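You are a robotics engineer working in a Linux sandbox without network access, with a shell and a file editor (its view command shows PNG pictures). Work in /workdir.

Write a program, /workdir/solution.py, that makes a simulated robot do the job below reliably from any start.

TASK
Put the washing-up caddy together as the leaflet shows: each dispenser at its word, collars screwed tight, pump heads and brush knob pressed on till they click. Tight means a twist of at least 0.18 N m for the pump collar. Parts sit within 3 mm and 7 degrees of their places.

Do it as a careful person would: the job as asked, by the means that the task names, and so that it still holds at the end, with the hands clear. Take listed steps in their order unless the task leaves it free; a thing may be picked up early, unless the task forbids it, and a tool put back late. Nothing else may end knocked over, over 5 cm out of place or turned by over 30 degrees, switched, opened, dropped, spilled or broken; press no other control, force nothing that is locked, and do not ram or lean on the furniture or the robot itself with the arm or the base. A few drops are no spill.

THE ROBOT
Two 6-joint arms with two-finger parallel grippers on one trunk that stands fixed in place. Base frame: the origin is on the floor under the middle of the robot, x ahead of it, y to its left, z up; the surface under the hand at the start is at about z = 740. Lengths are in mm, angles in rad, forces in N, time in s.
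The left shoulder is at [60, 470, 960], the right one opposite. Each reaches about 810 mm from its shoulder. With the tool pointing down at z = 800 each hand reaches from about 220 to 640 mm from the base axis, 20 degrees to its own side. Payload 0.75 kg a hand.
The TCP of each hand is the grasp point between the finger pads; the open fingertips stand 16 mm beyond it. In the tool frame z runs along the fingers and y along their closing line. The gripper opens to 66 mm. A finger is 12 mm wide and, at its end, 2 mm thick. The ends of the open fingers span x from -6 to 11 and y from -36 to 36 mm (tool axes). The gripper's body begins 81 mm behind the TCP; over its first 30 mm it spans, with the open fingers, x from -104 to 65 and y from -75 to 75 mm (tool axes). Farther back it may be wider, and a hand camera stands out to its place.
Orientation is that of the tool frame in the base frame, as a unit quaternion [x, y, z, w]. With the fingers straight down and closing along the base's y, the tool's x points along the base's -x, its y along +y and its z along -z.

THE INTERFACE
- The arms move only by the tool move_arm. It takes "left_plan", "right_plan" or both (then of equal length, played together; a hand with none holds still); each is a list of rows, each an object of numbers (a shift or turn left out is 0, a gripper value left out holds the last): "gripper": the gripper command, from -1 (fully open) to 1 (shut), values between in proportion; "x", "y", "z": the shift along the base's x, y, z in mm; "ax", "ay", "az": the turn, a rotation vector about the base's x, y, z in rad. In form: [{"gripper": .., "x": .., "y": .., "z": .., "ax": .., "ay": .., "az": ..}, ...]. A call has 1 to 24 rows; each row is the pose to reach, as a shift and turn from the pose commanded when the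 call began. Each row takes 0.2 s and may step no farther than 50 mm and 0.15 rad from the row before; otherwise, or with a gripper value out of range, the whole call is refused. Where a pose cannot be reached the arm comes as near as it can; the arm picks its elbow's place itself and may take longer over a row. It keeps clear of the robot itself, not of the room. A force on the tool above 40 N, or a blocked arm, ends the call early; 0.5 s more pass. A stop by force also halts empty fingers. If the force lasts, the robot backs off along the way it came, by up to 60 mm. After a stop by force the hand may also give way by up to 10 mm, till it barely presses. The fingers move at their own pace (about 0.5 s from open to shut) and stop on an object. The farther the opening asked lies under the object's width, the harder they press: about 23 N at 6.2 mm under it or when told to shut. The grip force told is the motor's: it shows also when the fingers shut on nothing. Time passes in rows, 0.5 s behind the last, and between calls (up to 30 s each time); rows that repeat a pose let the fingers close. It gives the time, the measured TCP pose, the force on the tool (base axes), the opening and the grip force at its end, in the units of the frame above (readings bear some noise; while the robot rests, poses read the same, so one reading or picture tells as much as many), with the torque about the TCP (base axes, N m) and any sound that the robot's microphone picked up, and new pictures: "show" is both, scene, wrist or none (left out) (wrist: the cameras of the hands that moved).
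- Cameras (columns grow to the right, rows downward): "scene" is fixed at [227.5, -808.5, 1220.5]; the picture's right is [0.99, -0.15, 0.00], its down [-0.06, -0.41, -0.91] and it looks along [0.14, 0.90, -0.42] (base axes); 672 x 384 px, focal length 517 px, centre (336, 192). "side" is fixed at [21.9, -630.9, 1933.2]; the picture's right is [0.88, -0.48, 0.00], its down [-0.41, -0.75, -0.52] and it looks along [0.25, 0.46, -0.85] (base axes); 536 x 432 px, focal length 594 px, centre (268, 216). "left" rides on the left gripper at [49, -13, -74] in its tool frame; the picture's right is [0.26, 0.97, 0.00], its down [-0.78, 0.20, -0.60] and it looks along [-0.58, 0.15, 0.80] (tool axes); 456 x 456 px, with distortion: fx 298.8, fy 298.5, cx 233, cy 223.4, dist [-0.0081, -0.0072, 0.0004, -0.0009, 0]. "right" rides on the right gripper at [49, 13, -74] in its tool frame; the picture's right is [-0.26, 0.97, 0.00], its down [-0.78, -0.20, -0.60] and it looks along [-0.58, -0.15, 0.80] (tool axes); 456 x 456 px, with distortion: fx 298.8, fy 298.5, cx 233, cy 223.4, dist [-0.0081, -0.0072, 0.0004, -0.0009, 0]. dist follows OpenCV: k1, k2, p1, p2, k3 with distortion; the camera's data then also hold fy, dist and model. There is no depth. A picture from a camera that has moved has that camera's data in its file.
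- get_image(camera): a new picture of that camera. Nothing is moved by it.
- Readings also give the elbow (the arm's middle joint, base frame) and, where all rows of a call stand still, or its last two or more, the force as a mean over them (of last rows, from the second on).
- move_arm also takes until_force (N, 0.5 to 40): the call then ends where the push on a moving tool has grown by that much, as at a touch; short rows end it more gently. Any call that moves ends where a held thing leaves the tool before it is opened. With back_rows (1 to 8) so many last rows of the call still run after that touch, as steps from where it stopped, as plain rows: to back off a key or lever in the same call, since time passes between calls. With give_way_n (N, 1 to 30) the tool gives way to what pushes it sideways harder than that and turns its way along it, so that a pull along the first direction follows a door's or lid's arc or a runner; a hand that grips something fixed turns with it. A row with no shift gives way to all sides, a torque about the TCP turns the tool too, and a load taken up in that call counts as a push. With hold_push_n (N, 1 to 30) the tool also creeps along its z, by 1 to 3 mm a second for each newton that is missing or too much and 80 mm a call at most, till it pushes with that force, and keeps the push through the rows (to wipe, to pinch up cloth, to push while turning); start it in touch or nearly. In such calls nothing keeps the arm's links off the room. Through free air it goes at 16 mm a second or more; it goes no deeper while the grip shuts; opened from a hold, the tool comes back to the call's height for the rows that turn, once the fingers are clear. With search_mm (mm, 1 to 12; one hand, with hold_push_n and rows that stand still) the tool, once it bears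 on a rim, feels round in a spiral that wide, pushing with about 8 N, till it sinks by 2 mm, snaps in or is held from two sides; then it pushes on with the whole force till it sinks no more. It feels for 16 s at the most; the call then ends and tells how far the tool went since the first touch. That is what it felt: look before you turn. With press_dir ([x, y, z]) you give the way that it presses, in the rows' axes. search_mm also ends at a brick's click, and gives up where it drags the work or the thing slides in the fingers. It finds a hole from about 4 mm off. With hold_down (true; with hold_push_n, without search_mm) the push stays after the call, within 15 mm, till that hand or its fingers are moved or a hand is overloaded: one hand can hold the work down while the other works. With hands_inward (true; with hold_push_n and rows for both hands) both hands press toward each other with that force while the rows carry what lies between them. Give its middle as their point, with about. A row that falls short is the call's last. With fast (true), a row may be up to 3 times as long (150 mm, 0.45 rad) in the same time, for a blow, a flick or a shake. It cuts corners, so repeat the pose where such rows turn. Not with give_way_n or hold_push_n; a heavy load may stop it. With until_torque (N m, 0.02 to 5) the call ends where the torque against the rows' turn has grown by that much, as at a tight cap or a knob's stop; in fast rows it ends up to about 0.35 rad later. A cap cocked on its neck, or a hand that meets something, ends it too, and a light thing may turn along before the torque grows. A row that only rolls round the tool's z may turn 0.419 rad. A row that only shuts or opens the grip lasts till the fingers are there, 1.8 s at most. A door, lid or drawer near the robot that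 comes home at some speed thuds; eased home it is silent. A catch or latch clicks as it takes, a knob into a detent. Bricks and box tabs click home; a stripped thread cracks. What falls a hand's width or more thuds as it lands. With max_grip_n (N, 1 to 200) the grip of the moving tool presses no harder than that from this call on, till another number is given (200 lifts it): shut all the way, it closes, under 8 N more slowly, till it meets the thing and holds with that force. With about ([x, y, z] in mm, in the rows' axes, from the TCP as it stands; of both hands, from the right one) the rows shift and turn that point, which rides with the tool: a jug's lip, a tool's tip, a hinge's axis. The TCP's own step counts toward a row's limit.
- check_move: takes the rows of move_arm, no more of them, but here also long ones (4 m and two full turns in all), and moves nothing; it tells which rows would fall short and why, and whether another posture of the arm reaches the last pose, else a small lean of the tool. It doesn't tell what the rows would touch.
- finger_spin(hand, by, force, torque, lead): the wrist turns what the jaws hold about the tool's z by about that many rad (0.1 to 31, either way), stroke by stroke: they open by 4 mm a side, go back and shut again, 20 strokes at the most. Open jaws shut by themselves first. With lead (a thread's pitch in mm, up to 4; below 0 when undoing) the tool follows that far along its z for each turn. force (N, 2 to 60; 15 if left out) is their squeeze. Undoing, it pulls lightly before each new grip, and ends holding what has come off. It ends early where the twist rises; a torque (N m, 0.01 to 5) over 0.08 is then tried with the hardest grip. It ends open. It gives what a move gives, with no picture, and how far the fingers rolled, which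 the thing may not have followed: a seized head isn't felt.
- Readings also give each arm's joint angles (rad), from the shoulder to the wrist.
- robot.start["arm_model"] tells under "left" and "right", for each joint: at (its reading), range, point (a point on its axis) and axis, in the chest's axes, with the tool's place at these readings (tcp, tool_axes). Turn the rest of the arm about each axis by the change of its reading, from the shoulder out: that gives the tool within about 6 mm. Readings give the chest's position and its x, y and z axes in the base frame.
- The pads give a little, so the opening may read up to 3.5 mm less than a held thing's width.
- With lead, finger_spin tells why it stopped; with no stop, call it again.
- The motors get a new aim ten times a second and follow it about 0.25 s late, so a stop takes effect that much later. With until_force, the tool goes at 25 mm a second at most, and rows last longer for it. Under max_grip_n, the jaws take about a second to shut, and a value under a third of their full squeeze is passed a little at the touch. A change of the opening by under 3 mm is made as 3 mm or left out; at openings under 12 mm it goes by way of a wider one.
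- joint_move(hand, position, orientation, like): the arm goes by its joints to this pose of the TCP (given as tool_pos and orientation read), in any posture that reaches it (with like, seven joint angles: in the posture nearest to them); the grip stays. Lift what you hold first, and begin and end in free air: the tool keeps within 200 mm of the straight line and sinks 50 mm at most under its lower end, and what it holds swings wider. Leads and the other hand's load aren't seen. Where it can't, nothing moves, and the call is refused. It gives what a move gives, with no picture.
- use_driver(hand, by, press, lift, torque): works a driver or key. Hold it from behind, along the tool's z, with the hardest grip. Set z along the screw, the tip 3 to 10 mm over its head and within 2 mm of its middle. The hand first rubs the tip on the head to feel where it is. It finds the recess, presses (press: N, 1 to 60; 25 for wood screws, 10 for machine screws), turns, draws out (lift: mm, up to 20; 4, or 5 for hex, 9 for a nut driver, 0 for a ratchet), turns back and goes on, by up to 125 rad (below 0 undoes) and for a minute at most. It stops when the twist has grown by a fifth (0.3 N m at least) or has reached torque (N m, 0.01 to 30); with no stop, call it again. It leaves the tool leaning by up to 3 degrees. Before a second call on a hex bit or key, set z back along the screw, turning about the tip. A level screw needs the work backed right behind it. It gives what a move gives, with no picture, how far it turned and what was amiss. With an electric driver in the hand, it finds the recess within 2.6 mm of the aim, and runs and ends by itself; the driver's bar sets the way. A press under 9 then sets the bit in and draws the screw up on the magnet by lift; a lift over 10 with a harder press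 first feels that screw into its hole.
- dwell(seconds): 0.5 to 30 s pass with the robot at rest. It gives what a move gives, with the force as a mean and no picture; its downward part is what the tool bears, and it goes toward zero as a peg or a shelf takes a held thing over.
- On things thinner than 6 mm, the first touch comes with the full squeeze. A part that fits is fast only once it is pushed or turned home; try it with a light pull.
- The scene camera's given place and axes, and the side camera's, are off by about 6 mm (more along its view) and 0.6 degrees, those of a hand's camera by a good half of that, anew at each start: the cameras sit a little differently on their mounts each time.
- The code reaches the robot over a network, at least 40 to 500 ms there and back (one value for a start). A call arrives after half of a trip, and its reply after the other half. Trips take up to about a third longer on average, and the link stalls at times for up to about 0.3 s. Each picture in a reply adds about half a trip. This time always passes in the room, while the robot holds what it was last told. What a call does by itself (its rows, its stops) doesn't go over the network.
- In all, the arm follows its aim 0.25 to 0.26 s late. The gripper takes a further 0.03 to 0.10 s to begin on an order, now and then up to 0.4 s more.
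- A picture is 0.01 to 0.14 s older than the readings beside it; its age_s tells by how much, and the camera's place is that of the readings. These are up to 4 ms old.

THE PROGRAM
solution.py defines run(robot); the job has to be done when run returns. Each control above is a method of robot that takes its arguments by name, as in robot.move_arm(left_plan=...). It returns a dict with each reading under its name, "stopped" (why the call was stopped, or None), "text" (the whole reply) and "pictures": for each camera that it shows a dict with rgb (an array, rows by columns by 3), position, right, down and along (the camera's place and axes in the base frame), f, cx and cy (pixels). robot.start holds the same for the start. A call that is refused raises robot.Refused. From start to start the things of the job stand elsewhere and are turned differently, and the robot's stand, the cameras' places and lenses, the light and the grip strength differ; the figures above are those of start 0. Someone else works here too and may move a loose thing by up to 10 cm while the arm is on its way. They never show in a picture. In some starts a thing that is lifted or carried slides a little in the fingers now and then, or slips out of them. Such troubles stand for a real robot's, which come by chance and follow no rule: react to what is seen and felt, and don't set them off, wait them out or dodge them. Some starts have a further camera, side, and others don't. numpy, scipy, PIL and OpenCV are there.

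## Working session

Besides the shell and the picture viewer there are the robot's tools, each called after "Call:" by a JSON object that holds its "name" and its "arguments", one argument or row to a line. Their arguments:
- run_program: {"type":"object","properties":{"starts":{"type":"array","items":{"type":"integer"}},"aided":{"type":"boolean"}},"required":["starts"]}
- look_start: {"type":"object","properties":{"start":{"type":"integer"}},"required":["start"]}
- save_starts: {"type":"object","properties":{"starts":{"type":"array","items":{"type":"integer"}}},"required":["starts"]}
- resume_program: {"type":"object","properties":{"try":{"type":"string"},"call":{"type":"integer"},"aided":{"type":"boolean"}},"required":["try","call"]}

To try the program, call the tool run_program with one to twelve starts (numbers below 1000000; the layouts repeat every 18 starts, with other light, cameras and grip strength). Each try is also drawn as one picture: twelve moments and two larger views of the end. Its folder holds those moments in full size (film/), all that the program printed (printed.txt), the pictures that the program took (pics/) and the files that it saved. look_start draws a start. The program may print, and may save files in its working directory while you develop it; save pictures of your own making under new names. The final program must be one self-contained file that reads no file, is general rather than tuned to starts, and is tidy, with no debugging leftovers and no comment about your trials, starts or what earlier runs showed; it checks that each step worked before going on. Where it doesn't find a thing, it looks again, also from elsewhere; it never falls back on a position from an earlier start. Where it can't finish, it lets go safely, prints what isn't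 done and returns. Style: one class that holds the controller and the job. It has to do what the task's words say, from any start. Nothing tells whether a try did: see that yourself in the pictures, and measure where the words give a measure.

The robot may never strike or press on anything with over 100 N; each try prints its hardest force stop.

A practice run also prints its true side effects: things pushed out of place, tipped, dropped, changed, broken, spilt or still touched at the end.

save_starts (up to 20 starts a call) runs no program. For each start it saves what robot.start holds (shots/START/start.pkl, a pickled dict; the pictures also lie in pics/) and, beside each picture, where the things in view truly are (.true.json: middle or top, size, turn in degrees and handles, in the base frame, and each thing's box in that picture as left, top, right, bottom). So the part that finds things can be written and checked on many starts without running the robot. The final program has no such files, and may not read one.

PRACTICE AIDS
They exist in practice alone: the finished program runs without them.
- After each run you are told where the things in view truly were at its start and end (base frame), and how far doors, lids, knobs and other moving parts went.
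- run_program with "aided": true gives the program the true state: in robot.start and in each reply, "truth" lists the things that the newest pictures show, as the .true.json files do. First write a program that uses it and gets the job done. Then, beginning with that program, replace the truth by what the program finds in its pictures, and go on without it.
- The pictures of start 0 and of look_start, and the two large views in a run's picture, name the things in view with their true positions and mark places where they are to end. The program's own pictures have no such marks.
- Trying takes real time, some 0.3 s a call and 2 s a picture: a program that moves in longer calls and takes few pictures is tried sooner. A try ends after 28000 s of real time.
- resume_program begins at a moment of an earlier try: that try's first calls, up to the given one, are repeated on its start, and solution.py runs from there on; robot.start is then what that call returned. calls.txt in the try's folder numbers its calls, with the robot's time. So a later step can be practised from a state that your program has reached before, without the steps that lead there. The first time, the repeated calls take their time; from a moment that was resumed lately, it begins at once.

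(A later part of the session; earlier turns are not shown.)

```bash
cd /workdir && cat src/d_sense.py src/e_move.py
```

```text
# ---------------------------------------------------------------- the controller and the job

STATES = 6 * 25
LEARNING = 0.3
SURVEY = [(400, 100, 950, -0.8), (400, 200, 950, -1.8), (300, 150, 1000, 0), (450, 220, 960, -0.2),
          (430, 260, 960, 0.7), (320, 330, 1000, 0), (350, 200, 970, 1.7)]
DETOUR, RISKY = 1.0, 8.0
WOBBLE = np.repeat([0.6, 0.003], 3)
PLAY = np.array([0.5, 0.5, 0.3, 0.01, 0.01, 0.02])
MEETING = np.array([330, 0, 960])
PITCH, TIGHT_AT, TWIST = 2.5, -10.8, 0.18


class Mishap(Exception):
    """Something did not go as planned; the step has to be taken anew."""


class Missing(Mishap):
    """A part is not where it was believed to be."""

    def __init__(self, part):
        super().__init__(f"the {part.name} is not where it was")
        self.part = part


class Node:
    """Something whose pose the filter holds, relative to a parent or to the room."""

    def __init__(self, slot, frame, parent=None, **more):
        self.slot, self.frame, self.parent = slot, frame, parent
        self.hand = self.rest = None
        vars(self).update(more)


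class CaddyJob:
    def __init__(self, robot):
        self.robot, self.reading = robot, robot.start
        self.random = np.random.default_rng(0)
        self.spread, self.nodes = np.zeros((STATES, STATES)), []
        self.parts = {name: self.add_node(np.eye(4), name=name, kind=KINDS[kind], tint=np.array(tint), found=False)
                      for name, (kind, *tint) in PARTS.items()}
        self.arms, self.tools, self.cameras = {}, {}, {}
        for hand in HANDS:
            stand = self.add_node(np.eye(4))
            self.loosen(stand, [9, 4, 3, 0.008, 0.008, 0.003], inverse(pose(SHOULDER[hand])))
            joints = read_joints(hand, robot.start)
            arm = self.add_node(None, stand, hand=hand, offsets=np.zeros(6), joints=joints,
                                aim=joints - sag(hand, joints), opening=66.0)
            self.loosen(arm, [0.013, 0.013, 0.013, 0.045, 0.045, 0.045])
            picture = robot.start["pictures"][hand]
            camera = np.eye(4)
            camera[:3] = np.c_[picture["right"], picture["down"], picture["along"], picture["position"]]
            mount = twist(untwist(inverse(forward(hand, joints)) @ camera))
            self.arms[hand], self.tools[hand] = arm, self.add_node(np.eye(4), arm)
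            self.cameras[hand] = self.add_node(mount, self.tools[hand])
            self.loosen(self.cameras[hand], [3, 3, 7, 0.006, 0.006, 0.006])
        self.first_spread = self.spread.copy()
        self.busy = self.work_area = None
        self.done, self.clicked = set(), False

    # ------------------------------------------------------------ the filter

    def add_node(self, frame, parent=None, **more):
        first = 6 * len(self.nodes)
        self.nodes.append(Node(slice(first, first + 6), frame, parent, **more))
        return self.nodes[-1]

    def loosen(self, node, doubts, frame=None):
        """Adds doubt to a node's pose, along its own axes or those from which it is seen in the frame."""
        root = np.diag(np.array(doubts, float))
        if frame is not None:
            root = adjoint(inverse(frame)) @ root
        self.spread[node.slot, node.slot] += root @ root.T

    def fade(self, node, rest, doubts, keep):
        """Keeps only a share of what is known of a node, which else lies within the doubts of its rest."""
        node.frame = rest @ twist(keep * untwist(inverse(rest) @ node.frame))
        self.spread[node.slot] *= keep
        self.spread[:, node.slot] *= keep
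        self.loosen(node, np.multiply(doubts, np.sqrt(1 - keep ** 2)))

    def settle(self, node, frame, parent, doubts):
        """Forgets what was known of a node and puts it at this pose relative to a parent."""
        node.parent, node.rest = parent, None
        self.fade(node, frame, doubts, 0)

    def lodge(self, part, host, seat):
        """Takes a part to rest on a host, with a little play."""
        self.settle(part, seat, host, self.play_of(part))
        part.rest, part.found = seat, True

    @staticmethod
    def play_of(part):
        return PLAY * [1, 1, 1, 1, 1, part.kind.turns < ROUND]

    def drift(self, hand, travel):
        """What the arm's model misses in one posture fades as the joints travel on."""
        self.fade(self.tools[hand], np.eye(4), WOBBLE, np.exp(-travel / 0.3))

    def locate(self, node, view=None):
        """A node's pose in the room, and how the filter's errors move it."""
        if node is None:
            return np.eye(4), np.zeros((6, STATES))
        outer, slopes = self.locate(node.parent, view)
        if node.hand:
            joints = (view.joints if view and view.hand == node.hand else node.joints) + node.offsets
            slopes[:, node.slot] = adjoint(outer) @ jacobian(node.hand, joints, np.zeros(3))
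            return outer @ forward(node.hand, joints), slopes
        frame = outer @ node.frame
        if node.slot:
            slopes[:, node.slot] = adjoint(frame)
        return frame, slopes

    def place(self, node, view=None):
        if node is None:
            return np.eye(4)
        if node.hand:
            joints = view.joints if view and view.hand == node.hand else node.joints
            return node.parent.frame @ forward(node.hand, joints + node.offsets)
        return self.place(node.parent, view) @ node.frame

    def correct(self, fit):
        """Takes a fit into the filter."""
        cross = self.spread @ fit.slopes.T
        step = cross @ fit.news
        self.spread -= cross @ fit.gain @ cross.T
        self.spread = (self.spread + self.spread.T) / 2
        for node in self.nodes:
            if node.hand:
                node.offsets = node.offsets + step[node.slot]
            else:
                node.frame = node.frame @ twist(step[node.slot])

    @contextmanager
    def supposing(self):
        """Whatever the filter takes in within this block is forgotten afterwards."""
        spread, states = self.spread.copy(), [dict(vars(node)) for node in self.nodes]
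        try:
            yield
        finally:
            self.spread = spread
            for node, state in zip(self.nodes, states):
                vars(node).update(state)

    def known(self, *but):
        return [part for part in self.parts.values() if part.found and part not in but]

    def stand_at(self, part, frame, doubt):
        """Takes a part to stand on the table at about this pose."""
        swing = 0 if part.kind.turns == ROUND else doubt / part.kind.shape.radius
        self.settle(part, upright(frame), None, [doubt, doubt, 0.15, 0.002, 0.002, swing])
        part.found = True

    # ------------------------------------------------------------ seeing

    def fingers(self, view):
        return Node(None, np.eye(4), self.tools[view.hand], kind=finger_pair(round(view.opening, 1)))

    def sighted(self, view, nodes):
        """The shapes of the nodes with their poses as seen from the camera."""
        back = inverse(self.place(self.cameras[view.hand], view))
        return [(node.kind.shape, back @ self.place(node, view)) for node in nodes]

    def screens(self, view, but=None):
        """What may hide something in a view."""
        return self.sighted(view, [self.fingers(view)] + self.known(but))

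    def match(self, view, node):
        """Fits a node to a view, within what the filter allows; None if it is out of sight."""
        frame, own = self.locate(node, view)
        slopes = adjoint(inverse(frame)) @ (own - self.locate(self.cameras[view.hand], view)[1])
        noise = np.repeat([0.15, 0.12 / max(node.kind.shape.radius, 30)], 3)
        fit = best_fit(view, *self.sighted(view, [node])[0], self.screens(view, node) if node.slot else [],
                       slopes @ self.spread @ slopes.T + np.diag(noise ** 2), self.random)
        if fit:
            fit.slopes = slopes
        return fit

    def register(self, view, node, least=0.4):
        """Takes a node's fit to a view into the filter if it is good, and gives its quality."""
        fit = self.match(view, node)
        if fit and fit.quality > least:
            self.correct(fit)
        return fit.quality if fit else np.nan

    def likeness(self, view, part):
        """How much of a part's outline is filled with its colour, judged against the table round it."""
        frame = self.place(part, view)
        around = lathe([(part.kind.shape.radius + gap, TABLE) for gap in (10, 30, 50)]) + [*frame[:2, 3], 0]
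        pixels = project(view, carry(inverse(self.place(self.cameras[view.hand], view)), around))
        table = pick_up(view.logs, pixels)[in_picture(view, pixels)]
        found = colours(view, *self.sighted(view, [part])[0], self.screens(view, part), self.random)
        if len(table) < 10 or len(found) < 5:
            return 0.3
        warmth = table[:, 0] - table[:, 2]
        tints = found - np.median(table[warmth <= np.median(warmth)], 0)
        tints = tints @ np.array([[0, 1, 0], [1, -1, 0], [0, -1, 1]]).T
        slack = [0.35, 0.06, 0.08] + np.array([0, 0.35, 0.35]) * abs(part.tint)
        return np.mean(np.exp(-0.5 * (((tints - part.tint) / slack) ** 2).sum(1)))

    def review(self, views, parts):
        """Takes in what earlier views show of these parts."""
        for view in views:
            self.drift(view.hand, np.inf)
            for part in parts:
                self.register(view, part)

    def judge(self, part, frame, views, doubt):
        """How well the views bear out that a part stands at about this pose, and the pose that they give."""
        with self.supposing():
            self.stand_at(part, frame, doubt)
            self.review(views, [part])
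            fits = [(self.match(view, part), view) for view in views]
            fits = [(fit.quality * self.likeness(view, part) ** 0.5, min(fit.count / part.kind.shape.radius, 2))
                    for fit, view in fits if fit and fit.count]
            score = sum(quality * weight for quality, weight in fits) / (0.3 + sum(weight for _, weight in fits))
            return score, part.frame

    def planes(self, views, blur):
        """The edges of the views on a level plane, as a function of its height."""
        sights = [(view, self.place(self.cameras[view.hand], view),
                   free_mask(view, self.sighted(view, [self.fingers(view)]))) for view in views]
        return lru_cache(None)(lambda height: plan_view(sights, height, blur))

    def vacant(self, part):
        """The cells of the table at which a part could stand."""
        cells = np.dstack([FLOOR, np.full(FLOOR.shape[:2], TABLE + 5)])
        least = min(part.kind.solids[0, 3:5].min() - 3, 20)
        free = np.ones(FLOOR.shape[:2], bool)
        for other in self.known(part):
            if other.parent is None:
                free &= gaps(other.kind.solids[:1], carry(inverse(other.frame), cells)) > least
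        return free

    def find(self, part, views, planes, area=True):
        """Searches the views for a part that stands on the table, and tells whether it is there."""
        trials = []
        for frame in rim_matches(part.kind, planes, area & self.vacant(part), 20):
            trials.append(self.judge(part, frame, views, part.kind.doubt))
            if len(trials) > 1 and max(score for score, _ in trials) > 0.42:
                break
        score, frame = max(trials, key=lambda trial: trial[0], default=(0, None))
        self.note(part.name, round(float(score), 2))
        if score > 0.3:
            self.stand_at(part, frame, 2)
            self.review(views, [part])
        return score > 0.3

    def find_base(self, views):
        """Finds the base while the arms' errors are still unknown, from the views toward the middle."""
        base, everywhere = self.parts["base"], np.ones(FLOOR.shape[:2], bool)
        trials = [self.judge(base, frame, [view] + [other for other in views[:4] if other is not view], 15)
                  for view in views[:2] for frame in rim_matches(base.kind, self.planes([view], 2.5), everywhere, 2)]
        score, frame = max(trials, key=lambda trial: trial[0], default=(0, None))
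        if score > 0.3:
            self.stand_at(base, frame, 15)
            self.review(views, [base])
        return score > 0.3

    def calibrate(self, views, share):
        """Takes in the survey anew, from the present estimates and with this share of the first doubt."""
        self.spread = share ** 2 * self.first_spread
        for part in self.known():
            self.stand_at(part, part.frame, 2)
        for hand in HANDS:
            own = [view for view in views if view.hand == hand]
            for view in [silhouette(own)] + own[:3]:
                self.register(view, self.fingers(view), 0.5)
        self.review(views, self.known())

    def take_stock(self, views):
        """Finds the things that are still missing, and tells whether none is left."""
        base, block = self.parts["base"], self.parts["pump block"]
        pumps = [part for part in self.parts.values() if part.kind is KINDS["pump"]]
        if not base.found:
            self.calibrate(views, 1)
            if not self.find_base(views):
                return False
            self.calibrate(views, 0.3)
        behind = (FLOOR[..., 0] > base.frame[0, 3] + 60) & (abs(FLOOR[..., 1]) < 200)
        for _ in range(2):
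            planes = self.planes(views, 1.2)
            missing = [part for part in self.parts.values() if not part.found and part not in pumps]
            found = [self.find(part, views, planes, behind if part.name == "leaflet" else True) for part in missing]
            self.calibrate(views, 0.2)
            if all(found):
                break
        else:
            return False
        for pump, side in zip(pumps, (30, -30)):
            self.lodge(pump, block, pose([0, side, 109]))
        self.review(views, pumps)
        self.outline_work_area()
        return True

    def outline_work_area(self):
        middles = [part.frame[:2, 3] for part in self.known(self.parts["leaflet"]) if part.parent is None]
        self.work_area = cv2.convexHull(np.array(middles, np.float32))

    def note(self, *words):
        pass

    # ------------------------------------------------------------ moving

    def take(self, reading):
        self.reading = reading
        self.clicked |= any(sound in str(reading.get("heard")) for sound in ("snap", "click"))
        for hand, arm in self.arms.items():
            joints = read_joints(hand, reading)
            self.drift(hand, length(joints - arm.joints))
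            arm.joints, arm.opening = joints, reading[hand + "_grip_width"]

    def send(self, hand, aims, opening=None, **options):
        """Plays one row for each aim of the joints, and gives the reason if the call was stopped."""
        arm = self.arms[hand]
        start, frames = forward(hand, arm.aim), forward(hand, np.array(aims))
        turns = Rotation.from_matrix(frames[:, :3, :3] @ start[:3, :3].T).as_rotvec()
        rows = [dict(zip(("x", "y", "z", "ax", "ay", "az"), map(float, row)))
                for row in np.c_[frames[:, :3, 3] - start[:3, 3], turns]]
        if opening is not None:
            rows[0]["gripper"] = float(np.clip(1 - opening / 33, -1, 1))
        self.take(self.robot.move_arm(**{hand + "_plan": rows}, **options))
        arm.aim = arm.joints - sag(hand, arm.joints) if self.reading["stopped"] else aims[-1]
        return self.reading["stopped"]

    def play(self, hand, aims, pace, opening=None, **options):
        """Runs through aims of the joints at so many mm a row, easing in and out; tells whether a twist stopped it."""
        aims = np.array([self.arms[hand].aim, *aims])
        frames = forward(hand, aims)
        turns = Rotation.from_matrix(frames[1:, :3, :3] @ frames[:-1, :3, :3].swapaxes(1, 2)).magnitude()
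        steps = np.maximum(length(np.diff(frames[:, :3, 3], axis=0)) / pace, turns / min(0.135, pace / 80))
        passed = np.r_[0, np.cumsum(steps)]
        ticks = np.arange(int(passed[-1]) + 3) + 0.5
        marks = np.cumsum(np.minimum(1, np.minimum(ticks / 1.5, ticks[::-1] / 2.5)))
        rows = np.array([np.interp(marks * passed[-1] / marks[-1], passed, column) for column in aims.T]).T
        for rows in np.array_split(rows, int(np.ceil(len(rows) / 22))):
            stopped = self.send(hand, rows, opening, **options)
            if stopped and "until_torque" in options and "torque" in stopped:
                return True
            if stopped:
                raise Mishap(stopped)
        return False

    def follow(self, hand, postures, pace=45, opening=None, free=True, **options):
        """Runs through postures, leading each joint by as much as weight and friction hold it back."""
        arm, aims = self.arms[hand], []
        lead = arm.aim + sag(hand, arm.joints) - arm.joints
        for here, there in zip([arm.joints, *postures], postures):
            way = np.linspace(here, there, int(abs(there - here).max() / 0.05) + 2)
            moving = abs(there - here) > 2e-4
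            lead = np.where(moving, FRICTION * np.sign(there - here), 0.3 * np.clip(lead, -FRICTION, FRICTION))
            aims += list(way - sag(hand, way) + lead)
        stopped = self.play(hand, aims, pace, opening, **options)
        if free:
            arm.aim = arm.aim + LEARNING * np.clip(arm.joints - postures[-1], -0.03, 0.03)
        return stopped

    def postures(self, hand, frames):
        """The joint readings at which the tool truly has these poses; NaN where it cannot."""
        arm = self.arms[hand]
        joints = backward(hand, inverse(arm.parent.frame) @ frames @ inverse(self.tools[hand].frame)) - arm.offsets
        return np.where(((joints > JOINT_LOW) & (joints < JOINT_HIGH)).all(-1, keepdims=True), joints, np.nan)

    def posture(self, hand, frame):
        """The joint readings for a pose, with the tool leaning as little as it must to get there."""
        tip = frame[:3, 3]
        leans = np.arange(0, 0.7, 0.004)[:, None] * unit(np.cross(frame[:3, 2], tip - SHOULDER[hand]))
        joints = self.postures(hand, pose(tip, leans) @ pose(-tip) @ frame)
        joints = joints[~np.isnan(joints[:, 0])]
        if not len(joints):
            raise Mishap("out of reach")
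        return joints[0]

    def line(self, hand, start, end):
        """The postures along the straight way between two poses of the tool."""
        step = untwist(inverse(start) @ end)
        shares = np.linspace(0, 1, int(length(step[:3]) / 25) + 2)
        return [self.posture(hand, start @ twist(share * step)) for share in shares]

    def glide(self, hand, frame, pace=25, **options):
        self.follow(hand, self.line(hand, self.place(self.tools[hand]), frame)[1:], pace, **options)

    def miss(self, hand, frame, point):
        """The shift of a point on the tool and the turn that are lacking to a pose, and how the joints make them."""
        arm, here = self.arms[hand], self.place(self.tools[hand])
        slopes = jacobian(hand, arm.joints + arm.offsets, carry(inverse(arm.parent.frame) @ here, point))
        return np.r_[carry(frame, point) - carry(here, point), untwist(frame @ inverse(here))[3:]], slopes

    def home_in(self, hand, frame, within=2.5):
        """Mends what a move has left between the tool and its pose, and tells whether there was need."""
        for moves in range(3):
            miss = self.miss(hand, frame, PAD)[0]
            if length(miss[:3]) < within and length(miss[3:]) < 0.025:
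                return moves > 0
            self.follow(hand, [self.posture(hand, frame)], 15)
        return True

    def trim(self, hand, frame, point):
        """Sets the wrist so that the shoulder alone takes a point of the tool to its place; gives that last step.

        The wrist's joints have the least friction, and joints that are left at rest add no error.
        """
        arm = self.arms[hand]
        for remaining in range(3, -1, -1):
            miss, slopes = self.miss(hand, frame, point)
            shoulder, *wrist = np.linalg.solve(slopes[:3, [1, 3, 4]], miss[:3])
            wrist = np.clip(wrist, -0.05, 0.05) * (np.abs(wrist) * length(slopes[:2, 3:5].T) > 0.5)
            if not (remaining and wrist.any()):
                return shoulder
            self.follow(hand, [arm.joints + np.r_[0, 0, 0, wrist, 0]], 15)

    def travel(self, hand, frame, opening=None):
        """Goes up, across and down to a pose, no higher than it must."""
        arm, here, load = self.arms[hand], self.place(self.tools[hand]), self.held(hand)
        if self.busy not in (hand, None):
            self.park(self.busy)
        self.busy = hand
        for height in np.arange(max(here[2, 3], frame[2, 3]), TABLE + 420, 20):
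            up = self.line(hand, here, raised(here, height - here[2, 3]))
            down = self.line(hand, raised(frame, height - frame[2, 3]), frame)
            across = np.linspace(up[-1], down[0], int(abs(down[0] - up[-1]).max() / 0.04) + 2)
            points = self.hand_points(hand, across, max(arm.opening, opening or 0), load)
            if self.clearance(*points, load).min() > 17:
                break
        else:
            raise Mishap("no free way")
        if height > here[2, 3] + 1:
            self.follow(hand, up[1:])
        self.follow(hand, down, opening=opening)

    def push(self, hand, force):
        """Bears down on what the tool touches, by so many N more."""
        arm = self.arms[hand]
        slopes = jacobian(hand, arm.joints, carry(forward(hand, arm.joints), PAD))
        self.play(hand, [arm.aim - force * slopes[2] / STIFFNESS], 6)

    def grip(self, hand, opening):
        self.send(hand, [self.arms[hand].aim], opening)

    def park(self, hand):
        self.travel(hand, pointing([290, 470 * SIDE[hand], 1030], 0))
        self.busy = None

    def snap(self, hand):
        """A picture from the hand's camera, taken at rest."""
        arm = self.arms[hand]
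        self.send(hand, [arm.aim], show="wrist")
        return make_view(self.reading["pictures"][hand], hand, arm.joints, arm.opening)

    def tour(self, hands, shift):
        """Pictures of the whole work place, those toward the middle first."""
        views = {}
        for hand in hands:
            self.park(OTHER[hand])
            for index, (x, y, z, azimuth) in enumerate(SURVEY):
                self.travel(hand, pointing(np.add([x, y * SIDE[hand], z], shift), azimuth * SIDE[hand]), 66)
                views[index, hand] = self.snap(hand)
        self.park(self.busy)
        return [views[key] for key in sorted(views)]
```

```bash
cd /workdir && cat src/f_plan.py src/g_look.py
```

```text
    # ------------------------------------------------------------ planning

    def held(self, hand):
        return next((part for part in self.parts.values() if part.parent is self.tools[hand]), None)

    def hand_points(self, hand, joints, opening, load=None):
        """Points on the forearm, the gripper and its load in the room, and the room that each needs."""
        arm = self.arms[hand]
        frames = chain(hand, joints + arm.offsets)
        points, padding = hand_skin(opening)
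        if load:
            points = np.r_[points, carry(load.frame, load.kind.skin)]
        forearm = np.linspace(frames[2][..., :3, 3], frames[4][..., :3, 3], 9, axis=-2)
        points = np.concatenate([forearm, carry(frames[6], points)], -2)
        return carry(arm.parent.frame, points), np.r_[[42] * 9, padding, np.zeros(len(load.kind.skin) if load else 0)]

    def clearance(self, points, padding, *but):
        """The least room that the points have, for each posture; up to 30 mm."""
        room = np.minimum(points[..., 2] - TABLE + 5 - padding, 30)
        padding = np.broadcast_to(padding, room.shape)
        x, y, z = np.moveaxis(points, -1, 0).copy()
        for part in self.known(*but):
            frame = self.place(part)
            bulk = carry(frame, part.kind.skin)
            low, high = bulk.min(0) - 30 - padding.max(), bulk.max(0) + 30 + padding.max()
            near = (x > low[0]) & (x < high[0]) & (y > low[1]) & (y < high[1]) & (z < high[2])
            near[near] = length(np.maximum(abs(points[near] - (low + high) / 2) - np.ptp(bulk, axis=0) / 2, 0)) \
                < room[near] + padding[near]
            gap = gaps(part.kind.towers, carry(inverse(frame), points[near])) - padding[near]
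            room[near] = np.minimum(room[near], gap)
        return room.min(-1)

    def strain(self, hand, frames):
        """How awkward these poses of the tool are for the arm; infinite if out of reach."""
        joints = self.postures(hand, frames)
        margins = np.minimum(joints - JOINT_LOW, JOINT_HIGH - joints) / JOINT_MARGIN
        strain = 3 * np.exp(-margins / 2.5).sum(-1) + 0.15 * joints[..., 3] ** 2 + 0.05 * joints[..., 5] ** 2
        return np.where(margins.min(-1) > 0, strain + RISKY * (margins.min(-1) < 1), np.inf)

    def costs(self, hand, part, frames, opening, rise):
        """How hard it is to hold a part with these poses of the tool, coming from above."""
        costs = np.maximum(self.strain(hand, frames), self.strain(hand, raised(frames, rise)))
        costs += (np.arccos(np.clip(-frames[..., 2, 2], -1, 1)) / 0.9) ** 2
        able = np.isfinite(costs)
        if able.any():
            room = self.clearance(*self.hand_points(hand, self.postures(hand, frames[able]), opening), part)
            costs[able] += np.where(room > -3, 2.5 * np.exp(-room / 4) + RISKY * (room < 0.5), np.inf)
        return costs

    def grasp_costs(self, part, frame, rise, play, slants=1):
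        """The costs of the grasps on a part at this pose, by hand, slant, grip, azimuth and tilt."""
        kind = part.kind
        costs = np.array([kind.handicaps[:slants]] * len(HANDS))
        for side, slant, grip in np.ndindex(costs.shape[:3]):
            able = np.isfinite(costs[side, slant, grip])
            costs[side, slant, grip, able] += self.costs(HANDS[side], part, frame @ kind.grasps[slant, grip, able],
                                                         min(kind.widths[grip] + play, 66), rise)
        return costs

    def square_costs(self, part, frame):
        return self.grasp_costs(part, frame, self.lift_of(part), part.kind.play)

    def pick_costs(self, part):
        return self.grasp_costs(part, self.place(part), self.lift_of(part), part.kind.play, None)

    def seat_costs(self, step):
        """The costs of the grasps for putting a part on its seat, whichever way round is best."""
        part = self.parts[step.part]
        with self.foreseeing(step):
            goal = self.place(self.parts[step.host]) @ step.seat
            costs = self.grasp_costs(part, goal, step.mouths[0][0] + 25, step.play)
        return np.min([np.roll(costs, k, -2) for k in range(0, ROUND, ROUND // part.kind.turns)], 0)

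    @staticmethod
    def lift_of(part):
        """How far a part is lifted to come free."""
        return 90 if part.kind is KINDS["pump"] else 25

    @contextmanager
    def foreseeing(self, step):
        """Within this block the steps before this one count as done."""
        with self.supposing():
            for earlier in STEPS[:[other.part for other in STEPS].index(step.part)]:
                if earlier.part not in self.done:
                    self.lodge(self.parts[earlier.part], self.parts[earlier.host], earlier.seat)
            yield

    def spots(self, part, shunned):
        """A few free places on the table, among the parts but not near the shunned ones, for setting a part down."""
        cells = FLOOR[::5, ::5].reshape(-1, 2)
        for other in shunned:
            cells = cells[length(cells - other.frame[:2, 3]) > 200]
        cells = cells[[cv2.pointPolygonTest(self.work_area, tuple(cell), True) > -15 for cell in cells]]
        points = np.c_[cells, np.full(len(cells), TABLE + 5)]
        room = np.min([gaps(other.kind.towers, carry(inverse(self.place(other)), points))
                       for other in self.known(part)], 0) - length(part.kind.skin[:, :2]).max()
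        reach = np.sort([length(cells - SHOULDER[hand][:2]) for hand in HANDS], 0)
        worth, spots = np.minimum(room, 40) - 0.3 * np.maximum(reach[0], 540) - 0.05 * np.maximum(reach[1], 600), []
        for cell in cells[room > 10][np.argsort(-worth[room > 10])]:
            if len(spots) < 8 and all(length(cell - spot[:2, 3]) > 70 for spot in spots):
                spots.append(pose([*cell, TABLE]))
        return spots

    def detours(self, step, there, shunned=()):
        """Spots on the table, each with the costs of going on to the seat from each turn of the part on it."""
        part = self.parts[step.part]
        for spot in self.spots(part, shunned):
            with self.foreseeing(step):
                up = self.square_costs(part, spot)
            onward = np.minimum([(there + np.roll(up, -k, -2)).min() for k in range(ROUND)], 3 * RISKY)
            yield spot, onward + length((spot - self.place(part))[:2, 3]) / 1000

    @staticmethod
    def cheapest(part, costs, **more):
        """The grasp of least cost, with the pose in which the open fingers meet the part."""
        kind = part.kind
        side, slant, grip, azimuth, tilt = np.unravel_index(costs.argmin(), costs.shape)
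        grasp, meet = kind.grasps[[0, slant], grip, azimuth, tilt]
        return Record(**dict(dict(cost=costs.min(), hand=HANDS[side], width=kind.widths[grip], grasp=grasp, meet=meet,
                                  spot=None, taker=None), **more))

    def plan(self, step, aside=False, shunned=()):
        """How to take a part: straight to its seat, or first aside to a spot on the table, or to the other hand."""
        part = self.parts[step.part]
        here, there = self.pick_costs(part), self.seat_costs(step)
        plans = [self.cheapest(part, here + (np.inf if aside else there))]
        if part.kind is KINDS["pump"]:
            body = np.array([False, True])[:, None, None]
            for side in np.eye(2, dtype=bool).reshape(2, 2, 1, 1, 1, 1):
                giver = self.cheapest(part, np.where(side & body & (TILTS > 0.95), here, np.inf))
                taker = self.cheapest(part, np.where(~side & ~body & (TILTS > 0.5), there, np.inf))
                plans.append(Record(**dict(vars(giver), cost=giver.cost + taker.cost + DETOUR, taker=taker)))
        elif plans[0].cost > here.min() + there.min() + DETOUR + 0.5:
            for spot, onward in self.detours(step, there, shunned):
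                down = self.square_costs(part, spot)
                plans += [self.cheapest(part, here + np.roll(down, -k, -2) + onward[k] + DETOUR, spot=spot @ NOTCHES[k])
                          for k in range(ROUND)]
        best = min(plans, key=lambda plan: plan.cost)
        if best.cost == np.inf:
            raise Mishap("there is no way to take the " + part.name)
        return best

    def plan_strokes(self, collar):
        """The hand and the last grasp with which a collar is best turned, and how far one stroke turns it."""
        costs = self.grasp_costs(collar, pose(self.place(collar)[:3, 3]), 30, 9)
        plans = [self.cheapest(collar, np.max([np.roll(costs, -k, -2) for k in range(count + 1)], 0) + 6 / count,
                               sweep=count * NOTCH) for count in range(2, 11)]
        best = min(plans, key=lambda plan: plan.cost)
        if best.cost == np.inf:
            raise Mishap("there is no way to turn the " + collar.name)
        return best

    def in_the_way(self):
        """The step of a part that had better be set aside now, and the parts that it would keep the hands from."""
        loose = [step for step in STEPS if self.parts[step.part].parent is None]
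        for step in loose:
            part = self.parts[step.part]
            with self.foreseeing(step):
                later = self.pick_costs(part).min()
            if later < 2:
                continue
            options = [(self.pick_costs(part).min() + DETOUR, step, [])]
            for other in loose:
                neighbour = self.parts[other.part]
                if 0 < length(neighbour.frame[:2, 3] - part.frame[:2, 3]) < 190:
                    with self.supposing():
                        neighbour.found = False
                        freed = self.pick_costs(part).min()
                    options.append((freed + self.pick_costs(neighbour).min() + 2 * DETOUR, other, [part]))
            cost, first, shunned = min(options, key=lambda option: option[0])
            if cost < later:
                return first, shunned
        return None, []

    # ------------------------------------------------------------ looking closely

    def lineage(self, part):
        """What a part stands on, from the table up, and the part itself."""
        return self.lineage(part.parent) + [part] if part in self.parts.values() else []

    def stir(self, part, amount):
        """Allows for a part having shifted by about so many mm, in the ways that are open to it."""
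        radius = max(part.kind.shape.radius, 30)
        swing = 0 if part.kind.turns == ROUND else 1 / radius
        if part.parent is None:
            self.loosen(part, amount * np.array([1, 1, 0.02, 0, 0, swing]))
        elif part.parent in self.tools.values():
            self.loosen(part, amount * np.array([1, 0.3, 1, 0.008, 0.025, 0.015]), pose(-PAD) @ part.frame)
        elif part.rest is not None and amount < 2:
            self.fade(part, part.rest, self.play_of(part), np.exp(-amount))
        else:
            self.loosen(part, amount * np.array([1, 1, 1, 0.3 / radius, 0.3 / radius, swing]))

    def recognise(self, view, part, amounts=(0.2, 2, 6), least=0.35):
        """Takes in a part that may have shifted, and tells whether it was seen; None if it is out of sight."""
        trials = []
        for amount in amounts:
            with self.supposing():
                self.stir(part, amount)
                fit = self.match(view, part)
            if fit:
                trials.append((fit.quality - 0.04 * len(trials), amount, fit))
                if fit.quality > 0.62:
                    break
        if not trials:
            return None
        _, amount, fit = max(trials, key=lambda trial: trial[0])
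        self.note("  see", part.name, np.array([t[2].quality for t in trials]), fit.count, fit.motion * [1, 1, 1, 57, 57, 57])
        if fit.quality > least:
            self.stir(part, amount)
            self.correct(fit)
        return bool(fit.quality > least)

    def look(self, hand, part=None):
        """Takes a picture to place the hand's load anew, and a part with all that it stands on."""
        view, load, lineage = self.snap(hand), self.held(hand), self.lineage(part)
        if load and self.recognise(view, load) is False:
            raise Missing(load)
        seen = [self.recognise(view, node) for node in lineage]
        if seen and seen[-1] is False:
            raise Missing(lineage[0] if seen[0] is False else part)
        for other in self.known(self.parts["leaflet"], *lineage):
            if other.parent is None:
                self.stir(other, 0.2)
                self.register(view, other, 0.5)

    def free_hand(self, place):
        """The nearer of the empty hands."""
        return min(HANDS, key=lambda hand: length(place - SHOULDER[hand]) + 1000 * bool(self.held(hand)))

    def circle(self, place):
        """Pictures of a place from several sides."""
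        hand, views = self.free_hand(place), []
        reach = (place - SHOULDER[hand])[:2]
        for step, turn in ((-120, 0), (-30, 0.7), (50, 0), (-30, -0.7)):
            spot = SHOULDER[hand][:2] + unit(reach) * np.clip(length(reach) + step, 280, 620)
            self.travel(hand, pointing([*spot, TABLE + 210], np.arctan2(reach[1], reach[0]) + turn), 66)
            views.append(self.snap(hand))
        return views

    def search(self, part):
        """Finds a part anew: first round the place where it was, then all over the table."""
        was = self.place(part)
        views = self.circle(was[:3, 3])
        self.review(views, self.known())
        if part.parent and sum(bool(self.recognise(view, part, (6,), 0.5)) for view in views) > 1:
            part.found = True
            return
        if not self.find(part, views, self.planes(views, 1.2), length(FLOOR - was[:2, 3]) < 170):
            views = self.tour([hand for hand in HANDS if not self.held(hand)], self.random.uniform(-20, 20, 3))
            self.review(views, self.known())
            if not self.find(part, views, self.planes(views, 1.2)):
                raise Mishap(f"the {part.name} is nowhere to be seen")
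        turn = heading(was) - heading(part.frame)
        self.stand_at(part, part.frame @ spin(2, turn - wrap(turn, 2 * np.pi / part.kind.turns)), 2)
```

```bash
cd /workdir && cat src/h_handle.py; cat dev.py xc.py x4.py res.py build.sh
```

```text
    # ------------------------------------------------------------ handling

    def pass_to(self, part, parent, frame=None):
        """Lets a part ride on another parent from now on."""
        frame = inverse(self.place(parent)) @ self.place(part) if frame is None else frame
        self.settle(part, frame, parent, [0.5, 0.5, 0.5, 0.008, 0.008, 0.008])

    def close_on(self, hand, part, width):
        self.grip(hand, 0)
        self.note("  width", self.arms[hand].opening, width, self.reading[hand + "_grip_force"])
        if not -4.5 < self.arms[hand].opening - width < 3:
            raise Mishap(f"the {part.name} is not between the fingers")

    def seize(self, part, plan):
        """Closes the fingers on a part, after two looks from above."""
        hand, tool = plan.hand, self.tools[plan.hand]
        depth = carry(self.place(part), part.kind.skin)[:, 2].max() - (self.place(part) @ plan.meet)[2, 3] + 16

        def above(height):
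            return raised(self.place(part) @ plan.meet, height)

        self.stir(part, 1.5)
        self.travel(hand, above(depth + 45), min(plan.width + part.kind.play, 66))
        self.look(hand, part)
        self.glide(hand, above(depth + 5))
        self.look(hand, part)
        self.home_in(hand, above(depth + 5))
        self.glide(hand, above(0), 12, free=False)
        self.note("  grasp miss", untwist(inverse(above(0)) @ self.place(tool)) * [1, 1, 1, 57, 57, 57])
        self.close_on(hand, part, plan.width)
        miss = untwist(inverse(above(0)) @ self.place(tool)) * [1, 0, 1, 0, 1, 0]
        self.pass_to(part, tool, inverse(plan.grasp @ twist(miss)))
        self.stir(part, 1)
        part.width = plan.width

    def pick(self, part, plan):
        self.seize(part, plan)
        self.glide(plan.hand, raised(self.place(self.tools[plan.hand]), self.lift_of(part)), 15)
        self.look(plan.hand)

    def let_go(self, hand, parent, play):
        """Opens the fingers and draws the hand up, clear of what it held."""
        part, tool = self.held(hand), self.tools[hand]
        self.pass_to(part, parent)
        self.grip(hand, min(part.width + play, 66))
        top = carry(self.place(part), part.kind.skin)[:, 2].max()
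        self.glide(hand, raised(self.place(tool), top + 25 - self.place(tool)[2, 3]), 15)

    def set_down(self, hand, spot):
        """Stands the load on the table."""
        part = self.held(hand)
        self.travel(hand, raised(spot, 20) @ inverse(part.frame))
        self.look(hand)
        self.home_in(hand, raised(spot, 20) @ inverse(part.frame), 4)
        self.glide(hand, raised(spot, -2) @ inverse(part.frame), 8, free=False)
        self.note("  down", untwist(inverse(spot) @ self.place(part)) * [1, 1, 1, 57, 57, 57])
        self.let_go(hand, None, 14)
        self.stand_at(part, part.frame, 2)
        self.look(hand, part)

    def put_aside(self, hand, step):
        """Stands the load on the spot from which it is best taken anew."""
        part, options = self.held(hand), []
        for spot, onward in self.detours(step, self.seat_costs(step)):
            costs = onward + self.costs(hand, part, spot @ NOTCHES @ inverse(part.frame), part.width + 14, 25)
            options.append((costs.min(), spot @ NOTCHES[costs.argmin()]))
        cost, spot = min(options, key=lambda option: option[0], default=(np.inf, None))
        if cost == np.inf:
            raise Mishap("there is no place to set down the " + part.name)
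        self.set_down(hand, spot)

    def hand_over(self, part, plan):
        """Passes a pump to the other hand, which takes it by the stem."""
        giver, taker = plan.hand, plan.taker
        grasp = inverse(part.frame)
        self.travel(giver, pose(MEETING) @ spin(2, -1.3 * SIDE[giver] - azimuth_of(grasp)) @ grasp)
        self.look(giver)
        turn = 1.3 * SIDE[giver] - azimuth_of(self.place(part) @ taker.grasp)
        taker.grasp = taker.meet = spin(2, turn) @ taker.grasp
        self.busy = None
        self.seize(part, taker)
        self.busy = giver
        self.grip(giver, 40)
        self.glide(giver, self.place(self.tools[giver]) @ pose([0, 0, -70]))
        self.park(giver)
        self.look(taker.hand)

    # ------------------------------------------------------------ joining

    def offset(self, step, seat):
        """How far a step's part is from a seat on its host."""
        return untwist(inverse(self.place(self.parts[step.host]) @ seat) @ self.place(self.parts[step.part]))

    def over(self, step, seat, height):
        """The tool's pose that holds a step's part so high over a seat."""
        return self.place(self.parts[step.host]) @ raised(seat, height) @ inverse(self.parts[step.part].frame)

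    def easiest(self, hand, step):
        """Of the turns on the seat that look alike, the one that suits the present grasp best; None if none does."""
        part = self.held(hand)
        seats = step.seat @ NOTCHES[::ROUND // part.kind.turns]
        costs = self.costs(hand, part, self.over(step, seats, 0), part.width + step.play, step.mouths[0][0] + 20)
        self.note("  easiest", costs.min())
        return seats[costs.argmin()] if costs.min() < np.inf else None

    def thread(self, hand, step, seat, height, level):
        """Lowers the load into a mouth. While it lands on the rim, it looks anew and aims a little differently."""
        part, host, arm = self.parts[step.part], self.parts[step.host], self.arms[hand]
        for attempt in range(8):
            self.glide(hand, self.over(step, seat, height + 5), 10)
            for _ in range(3):
                self.look(hand, host)
                self.note("  off", (self.offset(step, seat) - [0, 0, height + 5, 0, 0, 0]) * [1, 1, 1, 57, 57, 57])
                if not self.home_in(hand, self.over(step, seat, height + 5)):
                    break
            aside = 0.7 * np.sqrt(max(attempt - 1, 0)) * np.array([np.cos(2.4 * attempt), np.sin(2.4 * attempt), 0])
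            last = self.trim(hand, pose(aside) @ self.over(step, seat, height - 1), carry(part.frame, [0, 0, level]))
            reach = length(self.place(part)[:2, 3] - SHOULDER[hand][:2])
            self.follow(hand, [arm.joints + [0, last + 6 / reach, 0, 0, 0, 0]], 5, free=False)
            for force in (0, 3, 5) if step.finish == "press" else (0, 3):
                if force:
                    self.push(hand, force)
                self.note("  entered", attempt, force, (self.offset(step, seat) - [0, 0, height, 0, 0, 0]) * [1, 1, 1, 57, 57, 57])
                if self.offset(step, seat)[2] < height - 3:
                    return
        raise Mishap(f"the {part.name} does not go in")

    def press(self, hand, step, seat):
        """Pushes the load straight down, harder and harder, till it clicks."""
        aim = self.arms[hand].aim
        for force in range(0, 36, 4):
            self.note("  press", force, self.clicked, self.offset(step, seat) * [1, 1, 1, 57, 57, 57], np.array(self.reading[hand + "_force"]))
            if self.clicked:
                break
            self.push(hand, 4)
        self.play(hand, [aim], 6)
        if not self.clicked:
            raise Mishap(f"the {step.part} did not click")

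    def insert(self, hand, step, seat):
        """Brings the load to its seat and lets go of it."""
        part, host = self.parts[step.part], self.parts[step.host]
        for node in self.lineage(host):
            self.stir(node, 1)
        self.travel(hand, self.over(step, seat, step.mouths[0][0] + 30))
        self.look(hand, host)
        self.clicked = False
        for mouth in step.mouths:
            self.thread(hand, step, seat, *mouth)
        self.glide(hand, self.over(step, seat, -3), 8, free=False)
        self.note("  seated", self.offset(step, seat) * [1, 1, 1, 57, 57, 57])
        if step.finish == "press":
            self.press(hand, step, seat)
        else:
            self.look(hand, host)
            self.note("  seen", self.offset(step, seat) * [1, 1, 1, 57, 57, 57])
            if self.offset(step, seat)[2] > 4:
                raise Mishap(f"the {part.name} does not go down")
        self.let_go(hand, host, step.play)
        self.pass_to(part, host, step.seat if self.clicked else part.frame @ inverse(seat) @ step.seat)
        self.stir(part, 1.5)
        self.look(hand, part)

    def in_place(self, step):
        """Whether a step's part was last seen on its seat."""
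        part = self.parts[step.part]
        if part.parent is not self.parts[step.host]:
            return False
        off = self.offset(step, step.seat)
        self.note("  in place?", off * [1, 1, 1, 57, 57, 57])
        return length(off[:3]) < 2.8 and length(off[3:5 if part.kind.turns == ROUND else 6]) < 0.1

    def holds_twist(self, hand, frames):
        """Turns on in small steps, and tells whether the twist on the hand rises to what counts as tight."""
        twists = []
        for frame in frames:
            self.follow(hand, [self.posture(hand, frame)], 5, free=False)
            twists.append(-np.dot(self.reading[hand + "_wrist_torque"], self.place(self.tools[hand])[:3, 2]))
            if twists[-1] > TWIST + 0.1:
                break
        self.note("  twists", np.array(twists))
        return max(twists) > TWIST + 0.05

    def screw(self, step):
        """Turns a collar down, stroke by stroke, till it holds the twist."""
        collar = self.parts[step.part]
        plan = self.plan_strokes(collar)
        hand, arc = plan.hand, np.linspace(plan.sweep, 0, 12)

        def round_it(turn, height=0):
            return pose(self.place(collar)[:3, 3] + [0, 0, height]) @ spin(2, turn) @ plan.grasp

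        self.travel(hand, round_it(plan.sweep, 60), 42)
        self.look(hand, collar)
        self.glide(hand, round_it(plan.sweep, 18))
        self.look(hand, collar)
        self.glide(hand, round_it(plan.sweep), 12)
        stiff = tight = False
        for stroke in range(int(8 * np.pi / plan.sweep) + 3):
            self.home_in(hand, round_it(plan.sweep))
            self.close_on(hand, collar, plan.width)
            left = (collar.rest[2, 3] - TIGHT_AT) * 2 * np.pi / PITCH
            if stiff:
                stiff, tight = False, self.holds_twist(hand, [round_it(plan.sweep - 0.04 * k, -1.5) for k in range(1, 11)])
            else:
                stiff = self.follow(hand, [self.posture(hand, round_it(turn, -2.5)) for turn in arc],
                                    45 if left > plan.sweep + 1.5 else 6, free=False, until_torque=TWIST)
            turned = plan.sweep - wrap(azimuth_of(self.place(self.tools[hand])) - azimuth_of(plan.grasp))
            self.note("  stroke", stroke, stiff, round(np.degrees(turned)), round(np.dot(self.reading[hand + "_wrist_torque"], self.place(self.tools[hand])[:3, 2]), 2), collar.frame[:3, 3])
            self.grip(hand, 42)
            sunk = min(turned, left) * PITCH / 2 / np.pi
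            collar.rest, collar.frame = raised(collar.rest, -sunk), raised(collar.frame, -sunk)
            if tight:
                break
            self.follow(hand, [self.posture(hand, round_it(turn)) for turn in np.linspace(plan.sweep - turned, plan.sweep, 12)])
            if stiff or stroke % 3 == 2:
                self.look(hand, collar)
        self.glide(hand, raised(self.place(self.tools[hand]), 25), 12)
        self.stir(collar, 2)
        self.look(hand, collar)
        self.note("  screwed", tight, collar.frame[:3, 3])
        if not tight or collar.frame[2, 3] > TIGHT_AT + 2:
            raise Mishap(f"the {collar.name} is not tight")

    # ------------------------------------------------------------ the job

    def survey(self):
        """Looks over the table, from a little elsewhere each time, till all things are found."""
        for shift in ([0, 0, 0], [30, 50, 10], [-30, -40, 30]):
            if self.take_stock(self.tour(HANDS, shift)):
                return
        raise Mishap("not found: " + ", ".join(part.name for part in self.parts.values() if not part.found))

    def holder(self, part):
        return next((hand for hand in HANDS if self.held(hand) is part), None)

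    def make_room(self):
        """Sets aside one part that would be out of reach at its turn; tells whether there is no such part left."""
        for step in STEPS:
            if self.holder(self.parts[step.part]):
                self.put_aside(self.holder(self.parts[step.part]), step)
        step, shunned = self.in_the_way()
        if step:
            self.fetch(step, self.plan(step, True, shunned))
        return step is None

    def fetch(self, step, plan):
        part = self.parts[step.part]
        self.note("plan", part.name, plan.hand, round(plan.cost, 1), "tilt", round(np.degrees(np.arctan2(-plan.grasp[2, 0], -plan.grasp[2, 2]))), "slant", untwist(inverse(plan.grasp) @ plan.meet)[3:] * 57, "spot", None if plan.spot is None else plan.spot[:2, 3], "taker", plan.taker and plan.taker.hand)
        self.pick(part, plan)
        if plan.spot is not None:
            self.set_down(plan.hand, plan.spot)
        elif plan.taker:
            self.hand_over(part, plan)

    def advance(self, step):
        """Does the next thing that a step needs; tells whether the step is done."""
        part = self.parts[step.part]
        hand = self.holder(part)
        if hand:
            seat = self.easiest(hand, step)
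            if seat is None:
                self.put_aside(hand, step)
            else:
                self.insert(hand, step, seat)
        elif part.rest is not None and part.parent is self.parts[step.host]:
            if step.finish == "screw":
                self.screw(step)
            self.done.add(step.part)
        elif self.in_place(step):
            self.lodge(part, part.parent, step.seat)
        else:
            self.fetch(step, self.plan(step))
        return step.part in self.done

    def recover(self, mishap):
        """Backs the hand off after a mishap, and notes what has gone astray."""
        for hand in HANDS:
            load = self.held(hand)
            if load and self.arms[hand].opening < load.width - 4.5:
                self.pass_to(load, None)
                load.found = False
        if isinstance(mishap, Missing) and not self.holder(mishap.part):
            mishap.part.found = False
        if self.busy:
            if not self.held(self.busy) and self.reading[self.busy + "_grip_force"] > 3:
                self.grip(self.busy, min(self.arms[self.busy].opening + 12, 66))
            self.glide(self.busy, raised(self.place(self.tools[self.busy]), 40), 12)

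    def persist(self, action, *arguments):
        """Repeats an action till it tells that it is done, and recovers from mishaps on the way."""
        trouble, mishaps = None, 0
        for _ in range(20):
            try:
                if trouble:
                    self.recover(trouble)
                trouble = None
                for part in self.parts.values():
                    if not part.found:
                        self.search(part)
                if action(*arguments):
                    return
            except Mishap as mishap:
                self.note("MISHAP", mishap)
                trouble, mishaps = mishap, mishaps + 1
                if mishaps > 5:
                    raise
        raise Mishap("no headway")

    def work(self):
        self.survey()
        self.persist(self.make_room)
        for step in STEPS:
            self.persist(self.advance, step)
        self.park(self.busy)


import pickle, time, traceback, os, sys, zlib, base64
np.set_printoptions(suppress=True, linewidth=220, precision=2)
LOG = open("log.txt", "a", buffering=1)
DEG = np.array([1, 1, 1, 57.3, 57.3, 57.3])
def log(*w): print(*w, file=LOG)
class Proxy:
    def __init__(s, robot, n=0):
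        s.robot, s.start, s.Refused, s.calls, s.n = robot, robot.start, robot.Refused, [], n
        s.keep('start', {}, robot.start)
    def keep(s, name, kw, r):
        d = dict(r); d['call'] = (name, kw); d['wall'] = time.time(); d['cpu'] = time.process_time(); d['n'] = s.n
        d['pictures'] = {c: {k: v for k, v in p.items() if k != 'rgb'} for c, p in (r.get('pictures') or {}).items()}
        s.calls.append(d)
        extra = [l for l in r.get('text', '').split('\n') if not l.startswith(('left', 'right', 'chest', 'clock', 'stop'))]
        if extra and name != 'start' or r.get('stopped'): log('  !!', s.n, name, r.get('stopped'), extra)
    def __getattr__(s, name):
        def call(**kw):
            r = getattr(s.robot, name)(**kw); s.n += 1; s.keep(name, kw, r); return r
        return call
def dump_state(J):
    nodes = []
    for n in J.nodes:
        d = {k: v for k, v in vars(n).items() if k not in ('kind', 'parent', 'slot', 'tint')}
        d['parent'] = J.nodes.index(n.parent) if n.parent else None
        nodes.append(d)
    rest = {k: v for k, v in vars(J).items() if k in ('busy', 'work_area', 'spread', 'done', 'memo')}
    return zlib.compress(pickle.dumps((nodes, rest, getattr(J.robot, 'n', 0))))
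def load_state(J, blob):
    nodes, rest, n = pickle.loads(zlib.decompress(blob))
    for node, d in zip(J.nodes, nodes):
        vars(node).update(d); node.parent = J.nodes[d['parent']] if d['parent'] is not None else None
    vars(J).update(rest)
    return n
class DevJob(CaddyJob):
    def note(self, *w): log(*w)
    def snap(self, hand):
        v = CaddyJob.snap(self, hand)
        os.makedirs('st', exist_ok=True); open(f'st/{self.robot.n}.pkl', 'wb').write(dump_state(self))
        log(f' snap {self.robot.n} {hand}')
        return v
    def send(self, hand, aims, opening=None, **options):
        r = CaddyJob.send(self, hand, aims, opening, **options)
        self.robot.calls[-1]['aim'] = np.array(aims[-1]); self.robot.calls[-1]['hand'] = hand
        return r
    def follow(self, hand, postures, pace=45, opening=None, free=True, **o):
        q0 = self.arms[hand].joints
        out = CaddyJob.follow(self, hand, postures, pace, opening, free, **o)
        q = self.arms[hand].joints
        self.robot.calls[-1]['follow'] = (q0, postures[-1], q, free)
        if VERBOSE: log(f'   f{self.robot.n} step', np.round(1000 * (postures[-1] - q0)).astype(int), 'err', np.round(1000 * (q - postures[-1]), 1), (forward(hand, q) - forward(hand, postures[-1]))[:3, 3])
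        return out
    def checkpoint(self, name):
        os.makedirs('ck', exist_ok=True); open(f'ck/{self.robot.n}.pkl', 'wb').write(dump_state(self))
        log(f'== {name} call {self.robot.n} t={self.reading["clock"]} cpu={time.process_time():.0f}')
VERBOSE = False
RESUME = None
def begin(robot):
    P = Proxy(robot)
    global RESUME
    if RESUME:
        RESUME = RESUME[min(RESUME, key=lambda c: abs(c - robot.start['clock']))]
        first = pickle.loads(zlib.decompress(base64.b64decode(RESUME[1])))
        P.start = first
        J = DevJob(P); P.n = load_state(J, base64.b64decode(RESUME[0])); J.reading = robot.start
    else:
        J = DevJob(P)
    return J
def run(robot):
    J = begin(robot)
    try:
        experiment(J)
    except Exception:
        log(traceback.format_exc()); print(traceback.format_exc()[-130:])
    pickle.dump(J.robot.calls, open('log.pkl', 'wb'))
def park(self, hand):
    self.travel(hand, pointing([290, 470, 1030] if hand == 'left' else [480, -560, 1040], 0)); self.busy = None
DevJob.park = park
def experiment(J):
    if not RESUME:
        J.survey(); J.checkpoint('survey')
    if not J.done:
        J.persist(J.make_room); J.checkpoint('room')
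    for step in STEPS:
        if step.part not in J.done:
            J.persist(J.advance, step); J.checkpoint(step.part)
    J.park(J.busy)
    print('ALL DONE')
# usage: python res.py extra.py RUN:CALL ...  -> solution.py that resumes at any of these
import sys,os,pickle,zlib,base64,glob
out={}
for a in sys.argv[2:]:
    run,call=a.split(':')
    f=[p for d in('ck','st') for p in glob.glob(f'runs/{run}/{d}/{call}.pkl')][0]
    s=run.split('start')[1]
    first=next(L for L in (pickle.load(open(p,'rb'))[0] for p in sorted(glob.glob(f'runs/*_start{s}/log.pkl'),reverse=True)) if L['clock']<0.5)
    first={k:v for k,v in first.items() if k!='truth'}
    first['pictures']={c:{k:v for k,v in p.items() if k!='rgb'} for c,p in first['pictures'].items()}
    clock=[r for r in pickle.load(open(f'runs/{run}/log.pkl','rb')) if r['n']==int(call)][0]['clock']
    out[round(clock,1)]=(base64.b64encode(open(f,'rb').read()),base64.b64encode(zlib.compress(pickle.dumps(first))))
open('_resume.py','w').write(f"RESUME = {out!r}\n")
os.system(f'./build.sh solution.py dev.py _resume.py xc.py {sys.argv[1]}')
#!/bin/sh
# usage: build.sh out [extra...]
cd /workdir; out=$1; shift
cat src/[a-z]_*.py "$@" > $out
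```

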